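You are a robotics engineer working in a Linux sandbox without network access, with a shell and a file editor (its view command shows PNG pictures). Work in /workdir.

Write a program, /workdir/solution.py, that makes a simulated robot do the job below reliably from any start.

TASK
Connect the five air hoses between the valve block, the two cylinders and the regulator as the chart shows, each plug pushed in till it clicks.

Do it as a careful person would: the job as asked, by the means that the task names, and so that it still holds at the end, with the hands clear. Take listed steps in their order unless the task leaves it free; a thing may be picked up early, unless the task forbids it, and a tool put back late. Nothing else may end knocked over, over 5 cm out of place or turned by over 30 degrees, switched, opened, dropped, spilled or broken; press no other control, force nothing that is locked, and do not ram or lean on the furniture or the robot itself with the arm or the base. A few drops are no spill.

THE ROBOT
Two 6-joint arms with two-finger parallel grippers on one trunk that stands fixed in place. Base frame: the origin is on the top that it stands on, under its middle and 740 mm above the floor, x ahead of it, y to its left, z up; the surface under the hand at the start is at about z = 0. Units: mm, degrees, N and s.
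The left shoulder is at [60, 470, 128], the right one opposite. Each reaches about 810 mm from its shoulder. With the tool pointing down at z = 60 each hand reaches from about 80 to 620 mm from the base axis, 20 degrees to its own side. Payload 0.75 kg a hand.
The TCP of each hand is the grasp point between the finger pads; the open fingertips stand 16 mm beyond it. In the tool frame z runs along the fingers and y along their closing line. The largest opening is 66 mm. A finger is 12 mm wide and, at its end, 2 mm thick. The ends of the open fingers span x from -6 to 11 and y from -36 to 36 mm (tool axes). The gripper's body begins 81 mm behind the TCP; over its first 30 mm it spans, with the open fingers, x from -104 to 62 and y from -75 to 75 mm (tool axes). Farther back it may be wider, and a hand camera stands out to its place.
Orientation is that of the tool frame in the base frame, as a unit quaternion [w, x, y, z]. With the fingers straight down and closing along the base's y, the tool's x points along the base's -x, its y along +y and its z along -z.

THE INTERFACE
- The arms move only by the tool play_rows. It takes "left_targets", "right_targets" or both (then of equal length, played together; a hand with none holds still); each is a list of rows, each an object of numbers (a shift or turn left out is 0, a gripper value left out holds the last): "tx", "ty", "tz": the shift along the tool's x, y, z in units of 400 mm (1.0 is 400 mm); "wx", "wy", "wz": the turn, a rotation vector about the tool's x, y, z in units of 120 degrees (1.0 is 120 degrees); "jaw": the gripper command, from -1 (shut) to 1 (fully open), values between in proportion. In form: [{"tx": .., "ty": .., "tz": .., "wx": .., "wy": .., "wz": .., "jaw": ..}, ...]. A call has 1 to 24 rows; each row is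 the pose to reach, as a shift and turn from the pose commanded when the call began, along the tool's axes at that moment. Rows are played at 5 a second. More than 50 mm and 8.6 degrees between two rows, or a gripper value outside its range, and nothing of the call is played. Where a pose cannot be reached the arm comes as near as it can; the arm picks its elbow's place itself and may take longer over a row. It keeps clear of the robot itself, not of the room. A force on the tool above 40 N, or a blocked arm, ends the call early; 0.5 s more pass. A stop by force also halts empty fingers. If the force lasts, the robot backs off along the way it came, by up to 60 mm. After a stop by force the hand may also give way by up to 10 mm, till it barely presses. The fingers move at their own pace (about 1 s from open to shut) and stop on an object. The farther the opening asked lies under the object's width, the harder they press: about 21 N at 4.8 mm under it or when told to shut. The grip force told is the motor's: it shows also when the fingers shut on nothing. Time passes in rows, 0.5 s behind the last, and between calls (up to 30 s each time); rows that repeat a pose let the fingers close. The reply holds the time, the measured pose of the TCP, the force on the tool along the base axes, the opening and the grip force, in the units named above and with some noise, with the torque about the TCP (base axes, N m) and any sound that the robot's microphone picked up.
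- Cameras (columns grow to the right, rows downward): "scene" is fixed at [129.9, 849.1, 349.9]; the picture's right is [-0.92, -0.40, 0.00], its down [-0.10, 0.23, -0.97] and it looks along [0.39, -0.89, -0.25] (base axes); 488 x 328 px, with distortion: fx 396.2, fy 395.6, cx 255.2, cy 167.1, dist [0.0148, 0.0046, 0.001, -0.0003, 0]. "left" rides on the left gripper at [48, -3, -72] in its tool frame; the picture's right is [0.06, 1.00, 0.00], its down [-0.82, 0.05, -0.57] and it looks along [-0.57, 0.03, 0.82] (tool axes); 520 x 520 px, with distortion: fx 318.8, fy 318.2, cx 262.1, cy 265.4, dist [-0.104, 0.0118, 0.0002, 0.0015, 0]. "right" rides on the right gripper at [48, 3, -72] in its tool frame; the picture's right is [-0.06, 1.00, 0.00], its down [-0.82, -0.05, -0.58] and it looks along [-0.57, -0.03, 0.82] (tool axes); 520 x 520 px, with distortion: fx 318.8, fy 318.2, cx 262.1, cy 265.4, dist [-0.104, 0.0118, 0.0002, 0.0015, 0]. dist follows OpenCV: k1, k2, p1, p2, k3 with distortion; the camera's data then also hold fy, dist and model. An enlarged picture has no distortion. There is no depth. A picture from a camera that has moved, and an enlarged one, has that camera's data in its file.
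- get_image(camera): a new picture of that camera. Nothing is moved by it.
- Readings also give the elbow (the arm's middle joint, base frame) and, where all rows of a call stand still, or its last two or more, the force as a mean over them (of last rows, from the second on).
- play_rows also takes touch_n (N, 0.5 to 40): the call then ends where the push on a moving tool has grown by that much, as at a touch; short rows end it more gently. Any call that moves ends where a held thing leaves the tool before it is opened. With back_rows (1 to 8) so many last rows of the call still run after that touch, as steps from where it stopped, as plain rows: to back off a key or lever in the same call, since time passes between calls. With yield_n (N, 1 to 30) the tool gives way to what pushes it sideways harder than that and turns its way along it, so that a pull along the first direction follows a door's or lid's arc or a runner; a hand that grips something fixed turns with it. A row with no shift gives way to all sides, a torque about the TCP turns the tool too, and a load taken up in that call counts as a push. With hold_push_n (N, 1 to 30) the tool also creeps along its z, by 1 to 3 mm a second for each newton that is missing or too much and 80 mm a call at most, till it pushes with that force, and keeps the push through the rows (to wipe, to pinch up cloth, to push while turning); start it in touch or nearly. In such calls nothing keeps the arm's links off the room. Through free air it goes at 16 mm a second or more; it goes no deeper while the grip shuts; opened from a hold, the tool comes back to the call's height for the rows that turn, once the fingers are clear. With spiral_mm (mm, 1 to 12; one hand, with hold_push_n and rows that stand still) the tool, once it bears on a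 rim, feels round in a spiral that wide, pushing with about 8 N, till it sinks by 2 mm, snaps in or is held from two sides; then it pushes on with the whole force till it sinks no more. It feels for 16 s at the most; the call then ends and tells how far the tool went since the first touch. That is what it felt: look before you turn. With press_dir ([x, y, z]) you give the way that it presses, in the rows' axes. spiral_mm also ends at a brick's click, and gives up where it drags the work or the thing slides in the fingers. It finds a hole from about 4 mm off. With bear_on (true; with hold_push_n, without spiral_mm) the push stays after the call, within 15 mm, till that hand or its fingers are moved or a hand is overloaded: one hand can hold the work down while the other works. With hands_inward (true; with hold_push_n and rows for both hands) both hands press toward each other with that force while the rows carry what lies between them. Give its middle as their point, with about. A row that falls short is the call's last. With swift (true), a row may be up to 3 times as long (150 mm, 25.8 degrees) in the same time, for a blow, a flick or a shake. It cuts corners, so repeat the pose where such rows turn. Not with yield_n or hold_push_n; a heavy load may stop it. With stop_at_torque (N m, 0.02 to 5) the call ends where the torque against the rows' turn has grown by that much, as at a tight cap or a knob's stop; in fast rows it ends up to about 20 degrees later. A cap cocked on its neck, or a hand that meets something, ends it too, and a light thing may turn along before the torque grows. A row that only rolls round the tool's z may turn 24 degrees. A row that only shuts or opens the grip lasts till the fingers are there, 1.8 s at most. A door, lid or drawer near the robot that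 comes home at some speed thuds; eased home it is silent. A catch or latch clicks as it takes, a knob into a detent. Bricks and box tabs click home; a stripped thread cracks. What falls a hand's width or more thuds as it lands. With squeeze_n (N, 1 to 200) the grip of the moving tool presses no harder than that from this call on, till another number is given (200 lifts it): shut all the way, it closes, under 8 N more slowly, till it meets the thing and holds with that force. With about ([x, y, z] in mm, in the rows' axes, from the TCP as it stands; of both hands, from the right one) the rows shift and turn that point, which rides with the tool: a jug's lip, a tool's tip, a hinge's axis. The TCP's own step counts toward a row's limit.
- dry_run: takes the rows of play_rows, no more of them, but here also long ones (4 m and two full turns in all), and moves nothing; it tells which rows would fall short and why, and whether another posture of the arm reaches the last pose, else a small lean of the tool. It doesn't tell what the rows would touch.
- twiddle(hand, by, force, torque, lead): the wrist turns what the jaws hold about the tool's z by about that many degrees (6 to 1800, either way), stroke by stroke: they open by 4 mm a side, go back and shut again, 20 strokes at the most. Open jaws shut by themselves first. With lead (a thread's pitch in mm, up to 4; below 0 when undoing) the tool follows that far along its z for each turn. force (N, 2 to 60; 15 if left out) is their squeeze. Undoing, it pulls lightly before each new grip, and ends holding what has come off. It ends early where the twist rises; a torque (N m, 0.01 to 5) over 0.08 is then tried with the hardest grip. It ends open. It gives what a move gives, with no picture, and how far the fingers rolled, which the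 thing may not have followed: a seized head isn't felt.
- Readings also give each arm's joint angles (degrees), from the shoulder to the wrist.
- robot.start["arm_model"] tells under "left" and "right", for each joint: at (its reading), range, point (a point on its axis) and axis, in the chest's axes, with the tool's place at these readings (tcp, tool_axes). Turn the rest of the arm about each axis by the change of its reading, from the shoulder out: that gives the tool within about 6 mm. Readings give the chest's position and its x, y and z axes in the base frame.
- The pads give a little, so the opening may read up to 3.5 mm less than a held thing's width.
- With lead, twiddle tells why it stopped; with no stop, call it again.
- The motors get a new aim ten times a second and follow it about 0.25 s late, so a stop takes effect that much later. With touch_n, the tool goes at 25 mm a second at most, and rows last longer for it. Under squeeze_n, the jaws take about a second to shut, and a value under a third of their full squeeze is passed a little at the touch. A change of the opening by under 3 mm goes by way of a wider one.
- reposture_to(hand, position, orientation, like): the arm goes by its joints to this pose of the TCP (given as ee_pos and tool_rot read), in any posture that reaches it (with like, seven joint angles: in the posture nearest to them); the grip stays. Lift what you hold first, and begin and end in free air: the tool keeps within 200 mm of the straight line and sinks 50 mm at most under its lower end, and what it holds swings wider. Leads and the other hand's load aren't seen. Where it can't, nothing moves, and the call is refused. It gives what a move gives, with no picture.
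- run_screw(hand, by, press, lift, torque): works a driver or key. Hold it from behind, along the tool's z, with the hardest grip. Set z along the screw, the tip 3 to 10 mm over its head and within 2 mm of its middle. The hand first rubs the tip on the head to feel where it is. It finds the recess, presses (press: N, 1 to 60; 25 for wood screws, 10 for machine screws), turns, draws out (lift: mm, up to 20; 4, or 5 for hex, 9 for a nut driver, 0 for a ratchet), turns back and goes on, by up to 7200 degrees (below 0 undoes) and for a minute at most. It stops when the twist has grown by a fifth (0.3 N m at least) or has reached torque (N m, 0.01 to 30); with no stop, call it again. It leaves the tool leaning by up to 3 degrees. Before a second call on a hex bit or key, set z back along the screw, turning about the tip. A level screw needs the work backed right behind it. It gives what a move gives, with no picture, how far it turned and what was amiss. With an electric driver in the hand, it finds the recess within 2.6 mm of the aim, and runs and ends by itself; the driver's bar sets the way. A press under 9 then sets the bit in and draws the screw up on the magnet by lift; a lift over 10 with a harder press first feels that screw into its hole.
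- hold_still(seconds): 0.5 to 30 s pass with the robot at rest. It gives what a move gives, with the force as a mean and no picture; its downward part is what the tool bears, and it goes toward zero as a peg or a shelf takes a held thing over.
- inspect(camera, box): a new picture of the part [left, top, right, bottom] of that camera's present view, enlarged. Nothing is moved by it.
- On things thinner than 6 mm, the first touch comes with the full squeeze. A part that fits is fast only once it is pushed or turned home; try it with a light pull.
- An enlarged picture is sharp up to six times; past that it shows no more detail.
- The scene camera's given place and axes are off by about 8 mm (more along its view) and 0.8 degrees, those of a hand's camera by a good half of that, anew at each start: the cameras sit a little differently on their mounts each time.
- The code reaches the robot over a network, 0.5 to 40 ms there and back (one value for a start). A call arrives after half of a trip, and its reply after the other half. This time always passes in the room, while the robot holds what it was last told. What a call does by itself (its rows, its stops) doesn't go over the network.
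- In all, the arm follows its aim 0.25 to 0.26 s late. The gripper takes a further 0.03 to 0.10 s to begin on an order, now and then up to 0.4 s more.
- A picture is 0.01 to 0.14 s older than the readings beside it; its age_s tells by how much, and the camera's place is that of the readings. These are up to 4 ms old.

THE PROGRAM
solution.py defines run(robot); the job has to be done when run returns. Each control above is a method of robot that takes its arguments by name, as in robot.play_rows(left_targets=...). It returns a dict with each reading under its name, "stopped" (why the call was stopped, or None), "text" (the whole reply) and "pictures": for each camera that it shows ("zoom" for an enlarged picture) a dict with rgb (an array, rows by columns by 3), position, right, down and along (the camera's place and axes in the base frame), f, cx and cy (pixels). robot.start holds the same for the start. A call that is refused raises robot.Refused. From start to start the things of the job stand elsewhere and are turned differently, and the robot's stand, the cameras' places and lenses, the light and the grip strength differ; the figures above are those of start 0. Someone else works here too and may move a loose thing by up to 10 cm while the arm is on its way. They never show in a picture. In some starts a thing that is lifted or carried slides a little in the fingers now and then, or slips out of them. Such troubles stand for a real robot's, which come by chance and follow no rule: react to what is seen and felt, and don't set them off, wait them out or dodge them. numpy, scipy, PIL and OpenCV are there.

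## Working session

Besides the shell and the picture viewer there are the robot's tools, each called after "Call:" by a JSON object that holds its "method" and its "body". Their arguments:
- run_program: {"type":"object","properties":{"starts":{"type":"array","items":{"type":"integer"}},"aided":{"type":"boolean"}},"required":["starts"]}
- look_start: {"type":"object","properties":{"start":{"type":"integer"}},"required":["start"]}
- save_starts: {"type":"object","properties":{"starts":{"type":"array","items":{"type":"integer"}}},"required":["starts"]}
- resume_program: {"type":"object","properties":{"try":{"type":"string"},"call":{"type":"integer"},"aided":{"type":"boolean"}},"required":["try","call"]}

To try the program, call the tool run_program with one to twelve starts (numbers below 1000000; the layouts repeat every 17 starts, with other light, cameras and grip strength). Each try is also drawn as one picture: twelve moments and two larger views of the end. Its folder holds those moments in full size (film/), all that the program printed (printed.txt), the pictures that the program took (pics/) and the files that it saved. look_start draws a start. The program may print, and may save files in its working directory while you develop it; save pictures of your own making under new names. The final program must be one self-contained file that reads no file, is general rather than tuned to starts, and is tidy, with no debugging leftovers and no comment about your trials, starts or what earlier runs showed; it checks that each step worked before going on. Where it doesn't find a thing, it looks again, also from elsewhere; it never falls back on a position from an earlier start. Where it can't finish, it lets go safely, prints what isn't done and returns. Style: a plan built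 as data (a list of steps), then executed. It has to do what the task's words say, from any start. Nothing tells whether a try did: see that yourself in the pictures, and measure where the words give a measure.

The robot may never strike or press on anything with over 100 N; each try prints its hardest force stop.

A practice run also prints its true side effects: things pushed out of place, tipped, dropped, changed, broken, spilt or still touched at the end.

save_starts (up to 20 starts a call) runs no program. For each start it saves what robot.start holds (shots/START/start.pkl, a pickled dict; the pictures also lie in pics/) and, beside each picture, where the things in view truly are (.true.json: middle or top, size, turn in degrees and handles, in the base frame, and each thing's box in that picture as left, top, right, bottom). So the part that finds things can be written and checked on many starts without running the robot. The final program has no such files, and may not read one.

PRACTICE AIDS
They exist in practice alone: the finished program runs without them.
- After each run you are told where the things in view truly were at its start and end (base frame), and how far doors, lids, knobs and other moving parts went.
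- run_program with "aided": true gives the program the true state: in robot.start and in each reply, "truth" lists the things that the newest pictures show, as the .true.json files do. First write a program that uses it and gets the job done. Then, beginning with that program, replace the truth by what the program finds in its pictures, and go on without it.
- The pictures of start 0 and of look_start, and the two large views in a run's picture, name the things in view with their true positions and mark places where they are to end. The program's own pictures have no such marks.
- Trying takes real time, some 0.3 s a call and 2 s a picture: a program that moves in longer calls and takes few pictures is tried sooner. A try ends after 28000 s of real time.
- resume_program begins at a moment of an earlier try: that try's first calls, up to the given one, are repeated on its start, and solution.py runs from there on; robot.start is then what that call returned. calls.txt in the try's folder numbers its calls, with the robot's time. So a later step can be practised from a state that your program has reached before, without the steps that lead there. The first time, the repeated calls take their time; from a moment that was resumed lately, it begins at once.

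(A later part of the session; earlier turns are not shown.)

```bash
cd /workdir; ls dev runs; wc -l dev/*.py; cat dev/p1_geom.py
```

```text
dev:
__pycache__
ba1.py
ba2.py
ba3.py
base0.py
cal004.pkl
cam.py
e1.py
e2.py
e3.py
e4.py
e5.py
e6.py
e7.py
feat.pkl
feat.py
feat2.pkl
kin.py
kin2.py
lib.py
mont.py
old
p1_geom.py
p2_calib.py
p3_arm.py
p4_plugs.py
p5_plan.py
p6_job.py
plot.py
prep004.py
show.py
t1.py
t2.py
t3.py
tr.sh
tracer.py
viz.py

runs:
002_start1
003_start0
004_start0
004_start1
004_start2
005_start2
006_start1
007_start1
009_start1
010_start1
011_start1
012_start1
013_start0
013_start13
013_start15
013_start9
    35 dev/ba1.py
    47 dev/ba2.py
    42 dev/ba3.py
    59 dev/base0.py
    74 dev/cam.py
    29 dev/e1.py
    27 dev/e2.py
    26 dev/e3.py
    43 dev/e4.py
    50 dev/e5.py
    16 dev/e6.py
    13 dev/e7.py
    48 dev/feat.py
    34 dev/kin.py
    24 dev/kin2.py
    17 dev/lib.py
    15 dev/mont.py
   233 dev/p1_geom.py
   187 dev/p2_calib.py
   158 dev/p3_arm.py
   304 dev/p4_plugs.py
   157 dev/p5_plan.py
   382 dev/p6_job.py
    12 dev/plot.py
     9 dev/prep004.py
     7 dev/show.py
    34 dev/t1.py
    26 dev/t2.py
    16 dev/t3.py
    86 dev/tracer.py
    35 dev/viz.py
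  2245 total
"""Connects the five air hoses of the cylinder test bench as its chart shows."""
from collections import namedtuple

import cv2
import numpy as np
from scipy.spatial.transform import Rotation

# ---------------------------------------------------------------- the things of the job (mm)

CHART = {"yellow": ("1", "F2"), "red": ("2", "F1"), "green": ("3", "P2"),
         "black": ("4", "P1"), "blue": ("IN", "OUT")}
# The ports stand in one row on the bench: each one's place along it, leftward from port 3.
PORT_ROW = {"F1": 270.0, "F2": 180.0, "1": 100.0, "2": 50.0, "3": 0.0, "4": -50.0,
            "IN": -100.0, "P1": -215.0, "P2": -315.0, "OUT": -400.0}
PORT_HEIGHT = 45.0
HOLE_WIDTH = 8.0

SIDES = {"left": 1.0, "right": -1.0}
UP = np.array([0.0, 0.0, 1.0])


# ---------------------------------------------------------------- geometry

Pose = namedtuple("Pose", "p R")


def unit(v):
    return v / np.linalg.norm(v, axis=-1, keepdims=True)


def turn(axis, angle):
    """Rotation matrices about the x, y or z axis (0, 1, 2) by angles in radians."""
    angle = np.asarray(angle, float)
    i, j = (axis + 1) % 3, (axis + 2) % 3
    R = np.zeros(angle.shape + (3, 3))
    R[..., axis, axis] = 1.0
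    R[..., i, i] = R[..., j, j] = np.cos(angle)
    R[..., j, i] = np.sin(angle)
    R[..., i, j] = -R[..., j, i]
    return R


def from_rotvec(v):
    return cv2.Rodrigues(np.asarray(v, float))[0]


def to_rotvec(R):
    return Rotation.from_matrix(R).as_rotvec()


def tool_axes(yaw, pitch, roll=0.0):
    """Fingers down, leaning ahead by pitch, rolled about the heading, which is yaw (degrees)."""
    yaw, pitch, roll = np.radians([yaw, pitch, roll])
    return turn(2, yaw) @ turn(0, roll) @ turn(1, np.pi - pitch)


def heading(yaw):
    return np.array([np.cos(np.radians(yaw)), np.sin(np.radians(yaw)), 0.0])


def yaw_of(v):
    return float(np.degrees(np.arctan2(v[1], v[0])))


def wrap(degrees):
    return (degrees + 180.0) % 360.0 - 180.0


def blend(a, b, share):
    return Pose(a.p + (b.p - a.p) * share, a.R @ from_rotvec(to_rotvec(a.R.T @ b.R) * share))


def robust_fit(residuals, x, step, rounds, priors=0, first_scale=30.0):
    """Gauss-Newton with outliers fading out; the first `priors` residuals always count fully."""
    x = np.array(x, float)
    for i in range(rounds):
        r = residuals(x)
        J = np.array([residuals(x + d) - r for d in np.eye(len(x)) * step]).T / step
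        weight = 1.0 / (1.0 + (r / max(2.5, first_scale * 0.5 ** i)) ** 2)
        weight[:priors] = 1.0
        x -= np.linalg.solve(J.T @ (J * weight[:, None]), J.T @ (weight * r))
    return x


class Chain:
    """The ideal arm: a turning shoulder, two links in a plane and a ball wrist."""

    def __init__(self, start, side):
        model = start["arm_model"][side]
        points = np.array(model["point"])
        self.shoulder = points[1] + np.array(start["chest position"])
        self.upper = np.linalg.norm(points[3] - points[1])
        self.fore = np.linalg.norm(points[5] - points[3])
        self.hand = np.linalg.norm(np.array(model["tcp"]) - points[5])

    def forward(self, q):
        upper = turn(2, q[..., 0]) @ turn(1, q[..., 1])
        fore = upper @ turn(1, q[..., 2])
        R = fore @ turn(2, q[..., 3]) @ turn(1, q[..., 4]) @ turn(2, q[..., 5])
        reach = upper[..., 2] * self.upper + fore[..., 2] * self.fore + R[..., 2] * self.hand
        return Pose(self.shoulder + reach, R)

    def inverse(self, pose):
        """Joint angles for a pose; out of reach, those of the arm stretched toward it."""
        wrist = pose.p - pose.R[:, 2] * self.hand - self.shoulder
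        span, a, b = np.linalg.norm(wrist), self.upper, self.fore
        swing = np.arctan2(wrist[1], wrist[0])
        elbow = np.arccos(np.clip((span ** 2 - a * a - b * b) / (2 * a * b), -1, 1))
        lean = np.arccos(wrist[2] / span) - np.arctan2(b * np.sin(elbow), a + b * np.cos(elbow))
        W = (turn(2, swing) @ turn(1, lean + elbow)).T @ pose.R
        return np.array([swing, lean, elbow, np.arctan2(W[1, 2], W[0, 2]),
                         np.arccos(np.clip(W[2, 2], -1, 1)), np.arctan2(W[2, 1], -W[2, 0])])

    def jacobian(self, q):
        swung = turn(2, q[0])
        upper = swung @ turn(1, q[1])
        fore = upper @ turn(1, q[2])
        rolled = fore @ turn(2, q[3])
        hand = rolled @ turn(1, q[4])
        elbow = upper[:, 2] * self.upper
        wrist = elbow + fore[:, 2] * self.fore
        axes = np.array([UP, swung[:, 1], swung[:, 1], fore[:, 2], rolled[:, 1], hand[:, 2]])
        points = np.array([0 * UP, 0 * UP, elbow, wrist, wrist, wrist])
        return np.vstack([np.cross(axes, wrist + hand[:, 2] * self.hand - points).T, axes.T])


def given_camera_pose(picture):
    u, _, vt = np.linalg.svd(np.array([picture[k] for k in ("right", "down", "along")], float).T)
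    return Pose(np.array(picture["position"], float), u @ vt)


def read_pose(reply, side):
    w, x, y, z = reply[side + "_tool_rot"]
    return Pose(np.array(reply[side + "_ee_pos"], float), Rotation.from_quat([x, y, z, w]).as_matrix())


class Kinematics:
    """Maps the motors' angles to where the tool and its camera truly are.

    `error` holds the joints' zero errors, the shift and tilt of the arm's foot, and the shift
    and tilt of the camera on its mount (mm and degrees); SPREAD is how large they may be.
    """
    SPREAD = np.array([0.8, 0.8, 0.8, 3.0, 3.0, 3.0] + [6.0, 4.0, 3.0] + [0.4] * 3 + [5.0] * 3 + [0.5] * 3)

    def __init__(self, start, side):
        self.chain = Chain(start, side)
        tool, camera = read_pose(start, side), given_camera_pose(start["pictures"][side])
        self.mount = Pose(tool.R.T @ (camera.p - tool.p), tool.R.T @ camera.R)
        self.error = np.zeros(18)

    def tool(self, q, error=None):
        error = self.error if error is None else error
        p, R = self.chain.forward(q + np.radians(error[:6]))
        tilt, foot = from_rotvec(np.radians(error[9:12])), self.chain.shoulder
        return Pose((p - foot) @ tilt.T + foot + error[6:9], tilt @ R)

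    def joints(self, pose):
        tilt, foot = from_rotvec(np.radians(self.error[9:12])), self.chain.shoulder
        ideal = Pose((pose.p - foot - self.error[6:9]) @ tilt + foot, tilt.T @ pose.R)
        return self.chain.inverse(ideal) - np.radians(self.error[:6])

    def camera_on_tool(self, error=None):
        error = self.error if error is None else error
        return Pose(self.mount.p + error[12:15], from_rotvec(np.radians(error[15:])) @ self.mount.R)

    def camera(self, q, error=None):
        tool, mount = self.tool(q, error), self.camera_on_tool(error)
        return Pose(tool.p + tool.R @ mount.p, tool.R @ mount.R)

    def joints_of_picture(self, picture):
        camera = given_camera_pose(picture)
        R = camera.R @ self.mount.R.T
        return self.chain.inverse(Pose(camera.p - R @ self.mount.p, R))


class View:
    """A hand camera's picture, placed in the room by the arm's present calibration."""

    def __init__(self, picture, kinematics):
        self.rgb = picture["rgb"]
        self.kinematics = kinematics
        self.q = kinematics.joints_of_picture(picture)
        self.focal = np.array([picture["f"], picture.get("fy", picture["f"])], float)
        self.centre = np.array([picture["cx"], picture["cy"]], float)
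        self.dist = np.array(picture.get("dist", np.zeros(5)), float)
        self.place()

    def place(self):
        self.pose = self.kinematics.camera(self.q)
        self.tool = self.kinematics.tool(self.q)

    def distorted(self, n):
        k1, k2, p1, p2, k3 = self.dist
        x, y = n[..., 0], n[..., 1]
        r2 = np.minimum(x * x + y * y, 2.5)
        radial = 1 + r2 * (k1 + r2 * (k2 + r2 * k3))
        return np.stack([x * radial + 2 * p1 * x * y + p2 * (r2 + 2 * x * x),
                         y * radial + p1 * (r2 + 2 * y * y) + 2 * p2 * x * y], -1)

    def slopes(self, pixels):
        """The undistorted x/z and y/z of the pixels' rays, in the camera's own axes."""
        seen = (np.asarray(pixels, float) - self.centre) / self.focal
        n = seen.copy()
        for _ in range(12):
            n += seen - self.distorted(n)
        return n

    def rays(self, pixels):
        n = self.slopes(pixels)
        return np.concatenate([n, np.ones(n.shape[:-1] + (1,))], -1) @ self.pose.R.T

    def on_level(self, pixels, z):
        rays = self.rays(pixels)
        return self.pose.p + rays * ((z - self.pose.p[2]) / np.minimum(rays[..., 2:], -1e-3))

    def depth(self, points):
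        return (points - self.pose.p) @ self.pose.R[:, 2]

    def project(self, points):
        X = (points - self.pose.p) @ self.pose.R
        return self.distorted(X[..., :2] / np.maximum(X[..., 2:], 1.0)) * self.focal + self.centre

    def contains(self, pixels, margin=1.0):
        size = np.array(self.rgb.shape[1::-1])
        return np.all((pixels >= margin) & (pixels <= size - 1 - margin), axis=-1)


def sample(image, pixels):
    """The image's values at sub-pixel places; not-a-number outside it."""
    flat = pixels.reshape(-1, 2).astype(np.float32)
    padded = np.concatenate([flat, np.zeros((-len(flat) % 1024, 2), np.float32)]).reshape(-1, 1024, 2)
    values = cv2.remap(image, padded, None, cv2.INTER_LINEAR, borderValue=[np.nan] * 3)
    return values.reshape(padded.size // 2, -1)[:len(flat)].reshape(pixels.shape[:-1] + image.shape[2:])
```

```bash
cd /workdir; cat dev/p2_calib.py; cat dev/p3_arm.py
```

```text
# ---------------------------------------------------------------- ports and calibration

Hole = namedtuple("Hole", "pixel width")


def find_holes(rgb):
    """The ports' holes: dark ellipses inside a ring of brass."""
    image = rgb.astype(np.float32)
    red, green, blue = image.transpose(2, 0, 1)
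    brass = ((red + green) / 2 - blue > 0.33 * (image.mean(2) + 15)) & (green > 0.55 * red) & (green < 1.1 * red)
    holes = []
    for level in (30, 40, 50, 65, 85, 110):
        count, labels, stats, centres = cv2.connectedComponentsWithStats((red < level).astype(np.uint8), connectivity=4)
        for i in range(1, count):
            x, y, w, h, area = stats[i]
            pad = int(max(3, 0.6 * max(w, h)))
            if not 8 <= area <= 20000 or area < 0.55 * w * h or max(w, h) > 3 * min(w, h):
                continue
            if min(x, y) < pad or x + w + pad > red.shape[1] or y + h + pad > red.shape[0]:
                continue
            if any(np.linalg.norm(centres[i] - hole.pixel) < hole.width for hole in holes):
                continue
            box = np.s_[y - pad:y + h + pad, x - pad:x + w + pad]
            hole = measure_hole(labels[box] == i, red[box], brass[box])
            if hole:
                holes.append(Hole(hole.pixel + [x - pad, y - pad], hole.width))
    return holes


def measure_hole(blob, red, brass):
    grid = np.dstack(np.indices(blob.shape)[::-1]).astype(float)
    offset = grid - grid[blob].mean(0)
    spread = np.cov(grid[blob].T) + np.eye(2) / 12
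    radius = np.sqrt(np.einsum("...i,ij,...j", offset, np.linalg.inv(spread), offset)) / 2
    core, ring = radius < 0.6, (radius > 1.45) & (radius < 1.9)
    if ring.sum() < 5 or not core.any() or brass[ring].mean() < 0.85 or brass[core].mean() > 0.5:
        return None
    dark, light = np.median(red[core]), np.median(red[ring])
    if (blob != (radius < 1)).sum() > 0.12 * blob.sum() + 3 or light < 1.5 * dark:
        return None
    weight = (np.clip((light - red) / (light - dark) * 2 - 0.5, 0, 1) * (radius < 1.5)).ravel()
    points = grid.reshape(-1, 2)
    spread = np.cov(points.T, aweights=weight, bias=True)
    return Hole(weight @ points / weight.sum(), 4 * np.sqrt(np.linalg.eigvalsh(spread)[1]))


def port_places(bench):
    x, y, yaw = bench
    return np.array([x, y, PORT_HEIGHT]) + np.outer(list(PORT_ROW.values()), heading(yaw + 90))


FINGER_CORNERS = np.array([[8.2, 33.3, 16.1], [8.2, -33.3, 16.1]])  # of the open fingertips, tool frame


def find_finger_corners(views):
    """Rays (slopes) to the open fingertips' near corners; the fingers stay dark in every view."""
    light = np.percentile([view.rgb.max(2) for view in views], 75, axis=0).astype(np.float32)
    view = views[0]
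    mount = view.kinematics.mount
    corners = []
    for corner in FINGER_CORNERS:
        X = (corner - mount.p) @ mount.R
        u, v = (view.distorted(X[:2] / X[2]) * view.focal + view.centre).astype(int)
        left, top = max(u - 75, 0), v - 70
        patch = cv2.resize(light[top:v + 70, left:u + 75], None, fx=4, fy=4, interpolation=cv2.INTER_CUBIC)
        dark = (patch < np.percentile(patch, [2, 70]).mean()).astype(np.uint8)
        _, labels, stats, _ = cv2.connectedComponentsWithStats(dark)
        finger = np.argwhere(labels == 1 + stats[1:, cv2.CC_STAT_AREA].argmax())[:, ::-1]
        tip = finger[(finger @ [0.7 * np.sign(corner[1]), 1.0]).argmin()]
        corners.append(view.slopes((tip + 0.5) / 4 - 0.5 + [left, top]))
    return np.array(corners)


class Calibration:
    """Fits the bench's place and both arms' errors to all sightings of holes and fingertips."""

    def __init__(self, kinematics):
        self.kinematics = kinematics
        self.bench = None
        self.sightings = {side: [] for side in kinematics}  # (joint angles, slopes, port number)
        self.fingers = {}

    def port(self, name):
        return port_places(self.bench)[list(PORT_ROW).index(name)]

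    def misses(self, side, bench, error):
        """How far (mm) each sighting's ray passes from its port."""
        q, slopes, ports = (np.array(column) for column in zip(*self.sightings[side]))
        camera = self.kinematics[side].camera(q, error)
        X = np.einsum("ni,nij->nj", port_places(bench)[ports] - camera.p, camera.R)
        return X[:, :2] - slopes * X[:, 2:]

    def fit(self, rounds=3, first_scale=5.0):
        sides = [side for side in self.kinematics if self.sightings[side]]

        def residuals(x):
            errors = x[3:].reshape(-1, 18)
            parts = [(x[:3] - self.bench) / 100, (errors / Kinematics.SPREAD).ravel()]
            for side, error in zip(sides, errors):
                parts.append(self.misses(side, x[:3], error).ravel() / 0.15)
                mount = self.kinematics[side].camera_on_tool(error)
                X = (FINGER_CORNERS - mount.p) @ mount.R
                parts.append((X[:, :2] - self.fingers[side] * X[:, 2:]).ravel() / 0.3)
            return np.concatenate(parts)

        x = np.concatenate([self.bench] + [self.kinematics[side].error for side in sides])
        x = robust_fit(residuals, x, 1e-3, rounds, len(x), first_scale)
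        self.bench = x[:3]
        for side, error in zip(sides, x[3:].reshape(-1, 18)):
            self.kinematics[side].error = error

    def match(self, side, view, holes, tolerance):
        """Adds the holes of a view that lie within `tolerance` of a port; returns their names."""
        view.place()
        places, found = port_places(self.bench), []
        for hole in holes:
            apart = places - hole_place(view, hole)
            along = apart @ unit(view.rays(hole.pixel))
            miss = np.sqrt(np.maximum(np.sum(apart ** 2, 1) - along ** 2, 0))
            miss[np.abs(along) > tolerance + 0.15 * view.depth(places)] = np.inf
            if miss.min() < tolerance:
                self.sightings[side].append((view.q, view.slopes(hole.pixel), miss.argmin()))
                found.append(list(PORT_ROW)[miss.argmin()])
        return found

    def begin(self, views):
        """Finds the bench in each hand's first views; returns the share of holes that it explains."""
        for side, own in views.items():
            self.fingers[side] = find_finger_corners(own)
        holes = {side: [find_holes(view.rgb) for view in own] for side, own in views.items()}
        benches = [self.begin_side(side, views[side], holes[side]) for side in views]
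        if any(bench is None for bench in benches):
            return 0.0
        self.bench = np.mean(benches, axis=0)
        self.fit(8, 200.0)
        shares = []
        for side in views:
            good = np.linalg.norm(self.misses(side, self.bench, None), axis=1) < 1.0
            shares.append(good.sum() / sum(map(len, holes[side])))
        return min(shares)

    def begin_side(self, side, views, holes):
        """Tries each way in which one hand's holes could be the row of ports and keeps the best."""
        self.kinematics[side].error = np.zeros(18)
        for view in views:
            view.place()
        points = np.array([hole_place(view, hole) for view, seen in zip(views, holes) for hole in seen])
        if len(points) < 12:
            return None
        row = np.array(list(PORT_ROW.values()))
        slope = np.median([(a[0] - b[0]) / (a[1] - b[1]) for a in points for b in points if a[1] > b[1] + 80] or [0])
        shifts = np.arange(points[:, 1].min() - row.max(), points[:, 1].max() - row.min(), 2.0)
        apart = np.abs(points[:, 1, None, None] - shifts[:, None] - row).min(2)
        votes = np.exp(-(apart / 12) ** 2).sum(0)
        trials = []
        for _ in range(3):
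            y = shifts[votes.argmax()]
            votes[np.abs(shifts - y) < 25] = -1
            trial = Calibration({side: self.kinematics[side]})
            trial.fingers = self.fingers
            trial.kinematics[side].error = np.zeros(18)
            trial.bench = np.array([np.median(points[:, 0] - slope * (points[:, 1] - y)), y, -np.degrees(slope)])
            trials.append((trial.settle(side, views, holes), trial.bench, trial.sightings[side],
                           trial.kinematics[side].error))
        _, bench, sightings, self.kinematics[side].error = max(trials, key=lambda trial: trial[0])
        self.sightings[side] = sightings
        return bench

    def settle(self, side, views, holes):
        """Matches and fits in turn; returns how many holes then agree."""
        for tolerance in (40.0, 12.0, 3.0):
            self.sightings[side] = []
            for view, seen in zip(views, holes):
                self.match(side, view, seen, tolerance)
            if len(self.sightings[side]) < 6:
                return 0
            self.fit(7, 8 * tolerance)
        return int(np.sum(np.linalg.norm(self.misses(side, self.bench, None), axis=1) < 0.6))


def hole_place(view, hole):
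    """Where a hole is, judged by its size in the picture."""
    half = unit(np.array([1.0, 0.0])) * hole.width / 2
    width = np.linalg.norm(view.slopes(hole.pixel + half) - view.slopes(hole.pixel - half))
    return view.pose.p + view.rays(hole.pixel) * HOLE_WIDTH / width


# ---------------------------------------------------------------- moving an arm

FULL_OPENING = 66.0
TRAVEL_HEIGHT = 95.0


class Setback(Exception):
    """A step did not work out; it may be tried again."""


def backed(pose, distance):
    """The pose drawn back along the fingers."""
    return Pose(pose.p - pose.R[:, 2] * distance, pose.R)


def shifted(pose, shift):
    return Pose(pose.p + shift, pose.R)


def raised(pose):
    return backed(pose, max(TRAVEL_HEIGHT - pose.p[2], 0.0) / -pose.R[2, 2])


def steps_between(a, b, millimetres, degrees):
    angle = np.degrees(np.linalg.norm(to_rotvec(a.R.T @ b.R)))
    return int(np.ceil(max(np.linalg.norm(b.p - a.p) / millimetres, angle / degrees, 0.1) - 0.01))


class Arm:
    """One arm, moved in true (calibrated) coordinates.

    `q` holds the joints' measured angles, `goal` where they should be and `aim` what they were told.
    """
    # How far friction lets each joint trail its aim, while its angle grows and while it shrinks.
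    TRAIL = np.radians([[0.15, 0.42, 0.25, 0.2, 0.2, 0.15], [0.15, 0.85, 0.22, 0.15, 0.15, 0.15]])
    STIFFNESS = np.array([300.0, 300.0, 300.0, 60.0, 100.0, 40.0])  # N m per radian

    def __init__(self, robot, side):
        self.robot, self.side, self.sign = robot, side, SIDES[side]
        self.kinematics = Kinematics(robot.start, side)
        self.chain = self.kinematics.chain
        self.jaw, self.heard, self.held, self.eye, self.parked = 1.0, [], None, None, False
        self.take(robot.start)
        self.aim, self.goal, self.trail = self.q, self.q, self.TRAIL

    def take(self, reply):
        self.q = self.chain.inverse(read_pose(reply, self.side))
        self.width = float(reply[self.side + "_grip_width"])
        if reply.get("heard"):
            self.heard.append(str(reply["heard"]))

    @property
    def pose(self):
        return self.kinematics.tool(self.q)

    @property
    def target(self):
        return self.kinematics.tool(self.goal)

    def strain(self, pose):
        """How awkward a pose is for the arm; infinite where it is out of reach."""
        _, lean, elbow, fore, wrist, hand = np.degrees(self.kinematics.joints(pose))
        if lean > 78 or not 28 < elbow < 150 or not 12 < wrist < 122 or max(abs(fore), abs(hand)) > 160:
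            return np.inf
        return (max(55 - elbow, 0) / 12) ** 2 + (max(30 - wrist, 0) / 10) ** 2 + (max(abs(hand) - 110, 0) / 30) ** 2

    def send(self, aims):
        """Plays joint aims as rows."""
        self.parked, way = False, [self.chain.forward(self.aim)]
        for pose in map(self.chain.forward, aims):
            count = steps_between(way[-1], pose, 45.0, 8.0)
            way += [blend(way[-1], pose, (i + 1) / count) for i in range(count)]
        for first in range(0, len(way) - 1, 24):
            here, rows = way[first], []
            for p, R in way[first + 1:first + 25]:
                values = np.r_[here.R.T @ (p - here.p) / 400, np.degrees(to_rotvec(here.R.T @ R)) / 120, self.jaw]
                rows.append(dict(zip(("tx", "ty", "tz", "wx", "wy", "wz", "jaw"), map(float, values))))
            try:
                reply = self.robot.play_rows(**{self.side + "_targets": rows})
            except self.robot.Refused as refusal:
                self.aim = self.goal = self.chain.inverse(here)
                raise Setback(str(refusal)) from refusal
            self.take(reply)
            if reply["stopped"]:
                self.aim = self.goal = self.q
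                raise Setback(reply["stopped"])
        self.aim = aims[-1]

    def way_through(self, poses, step):
        """Joint angles along straight lines through the poses."""
        here, way = self.target, []
        for pose in poses:
            count = steps_between(here, pose, step, 6.0)
            way += [self.kinematics.joints(blend(here, pose, (i + 1) / count)) for i in range(count)]
            here = pose
        for q in way:
            q[1:3] += max(np.radians(20) - q[2], 0) * np.array([-0.5, 1])  # never quite stretched
        return way

    def lead(self, q, before):
        """For each joint, how much of its two trails its aim needs on the way to q."""
        share = np.clip((q - before) / np.radians(0.06), -1, 1)
        return np.array([np.maximum(share, 0), np.minimum(share, 0)])

    def aim_for(self, q, before):
        return q + np.sum(self.lead(q, before) * self.trail, axis=0)

    def move(self, *poses, step=30.0, rest=0):
        way = self.way_through(poses, step)
        aims = [self.aim_for(q, before) for q, before in zip(way, [self.q] + way)]
        self.goal, self.trail = way[-1], self.TRAIL
        self.send(aims + aims[-1:] * rest)

    def travel(self, pose):
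        """Goes to a pose by a way that keeps above the hoses, and comes to rest there."""
        near = np.linalg.norm(pose.p - self.target.p) < 25
        self.move(*([pose] if near else [raised(self.target), raised(pose), pose]), rest=1)
        if steps_between(self.pose, pose, 25.0, 5.0) > 1:
            self.aim = self.goal = self.q
            raise Setback(f"the {self.side} arm did not get where it was sent")

    def creep(self, pose, step, tolerance=np.inf):
        """Goes to a pose step by step, learning from each step how far the joints trail."""
        way = self.way_through([pose], step)
        for i, q in enumerate(way + way[-1:] * 3):
            if i >= len(way) and np.linalg.norm(self.pose.p - pose.p) < tolerance:
                return
            lead, self.goal = self.lead(q, self.q), q
            self.send([self.aim_for(q, self.q)] * 2)
            self.trail = np.clip(self.trail + 0.5 * lead * (q - self.q), 0, self.TRAIL + np.radians(0.6))

    def push(self, pose, point, force):
        """Aims beyond a pose by as much as makes the soft joints put a force on a point at the tool."""
        wrench = np.r_[force, np.cross(point - self.pose.p, force)] / 1000
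        self.goal = self.kinematics.joints(pose)
        self.send([self.aim_for(self.goal, self.q) + self.chain.jacobian(self.q).T @ wrench / self.STIFFNESS] * 3)

    def relax(self):
        self.goal = self.q
        self.send([self.q] * 2)

    def grip(self, opening, rows=1):
        self.jaw = float(np.clip(2 * opening / FULL_OPENING - 1, -1, 1))
        self.send([self.aim] * rows)

    def park(self):
        if not self.parked:
            self.travel(Pose(np.array([280.0, self.sign * 400.0, 220.0]), tool_axes(0, 0)))
            self.parked = True

    def look(self, box=None):
        if box is None:
            picture = self.robot.get_image(camera=self.side)["pictures"][self.side]
        else:
            picture = self.robot.inspect(camera=self.side, box=list(box))["pictures"]["zoom"]
        return View(picture, self.kinematics)
```

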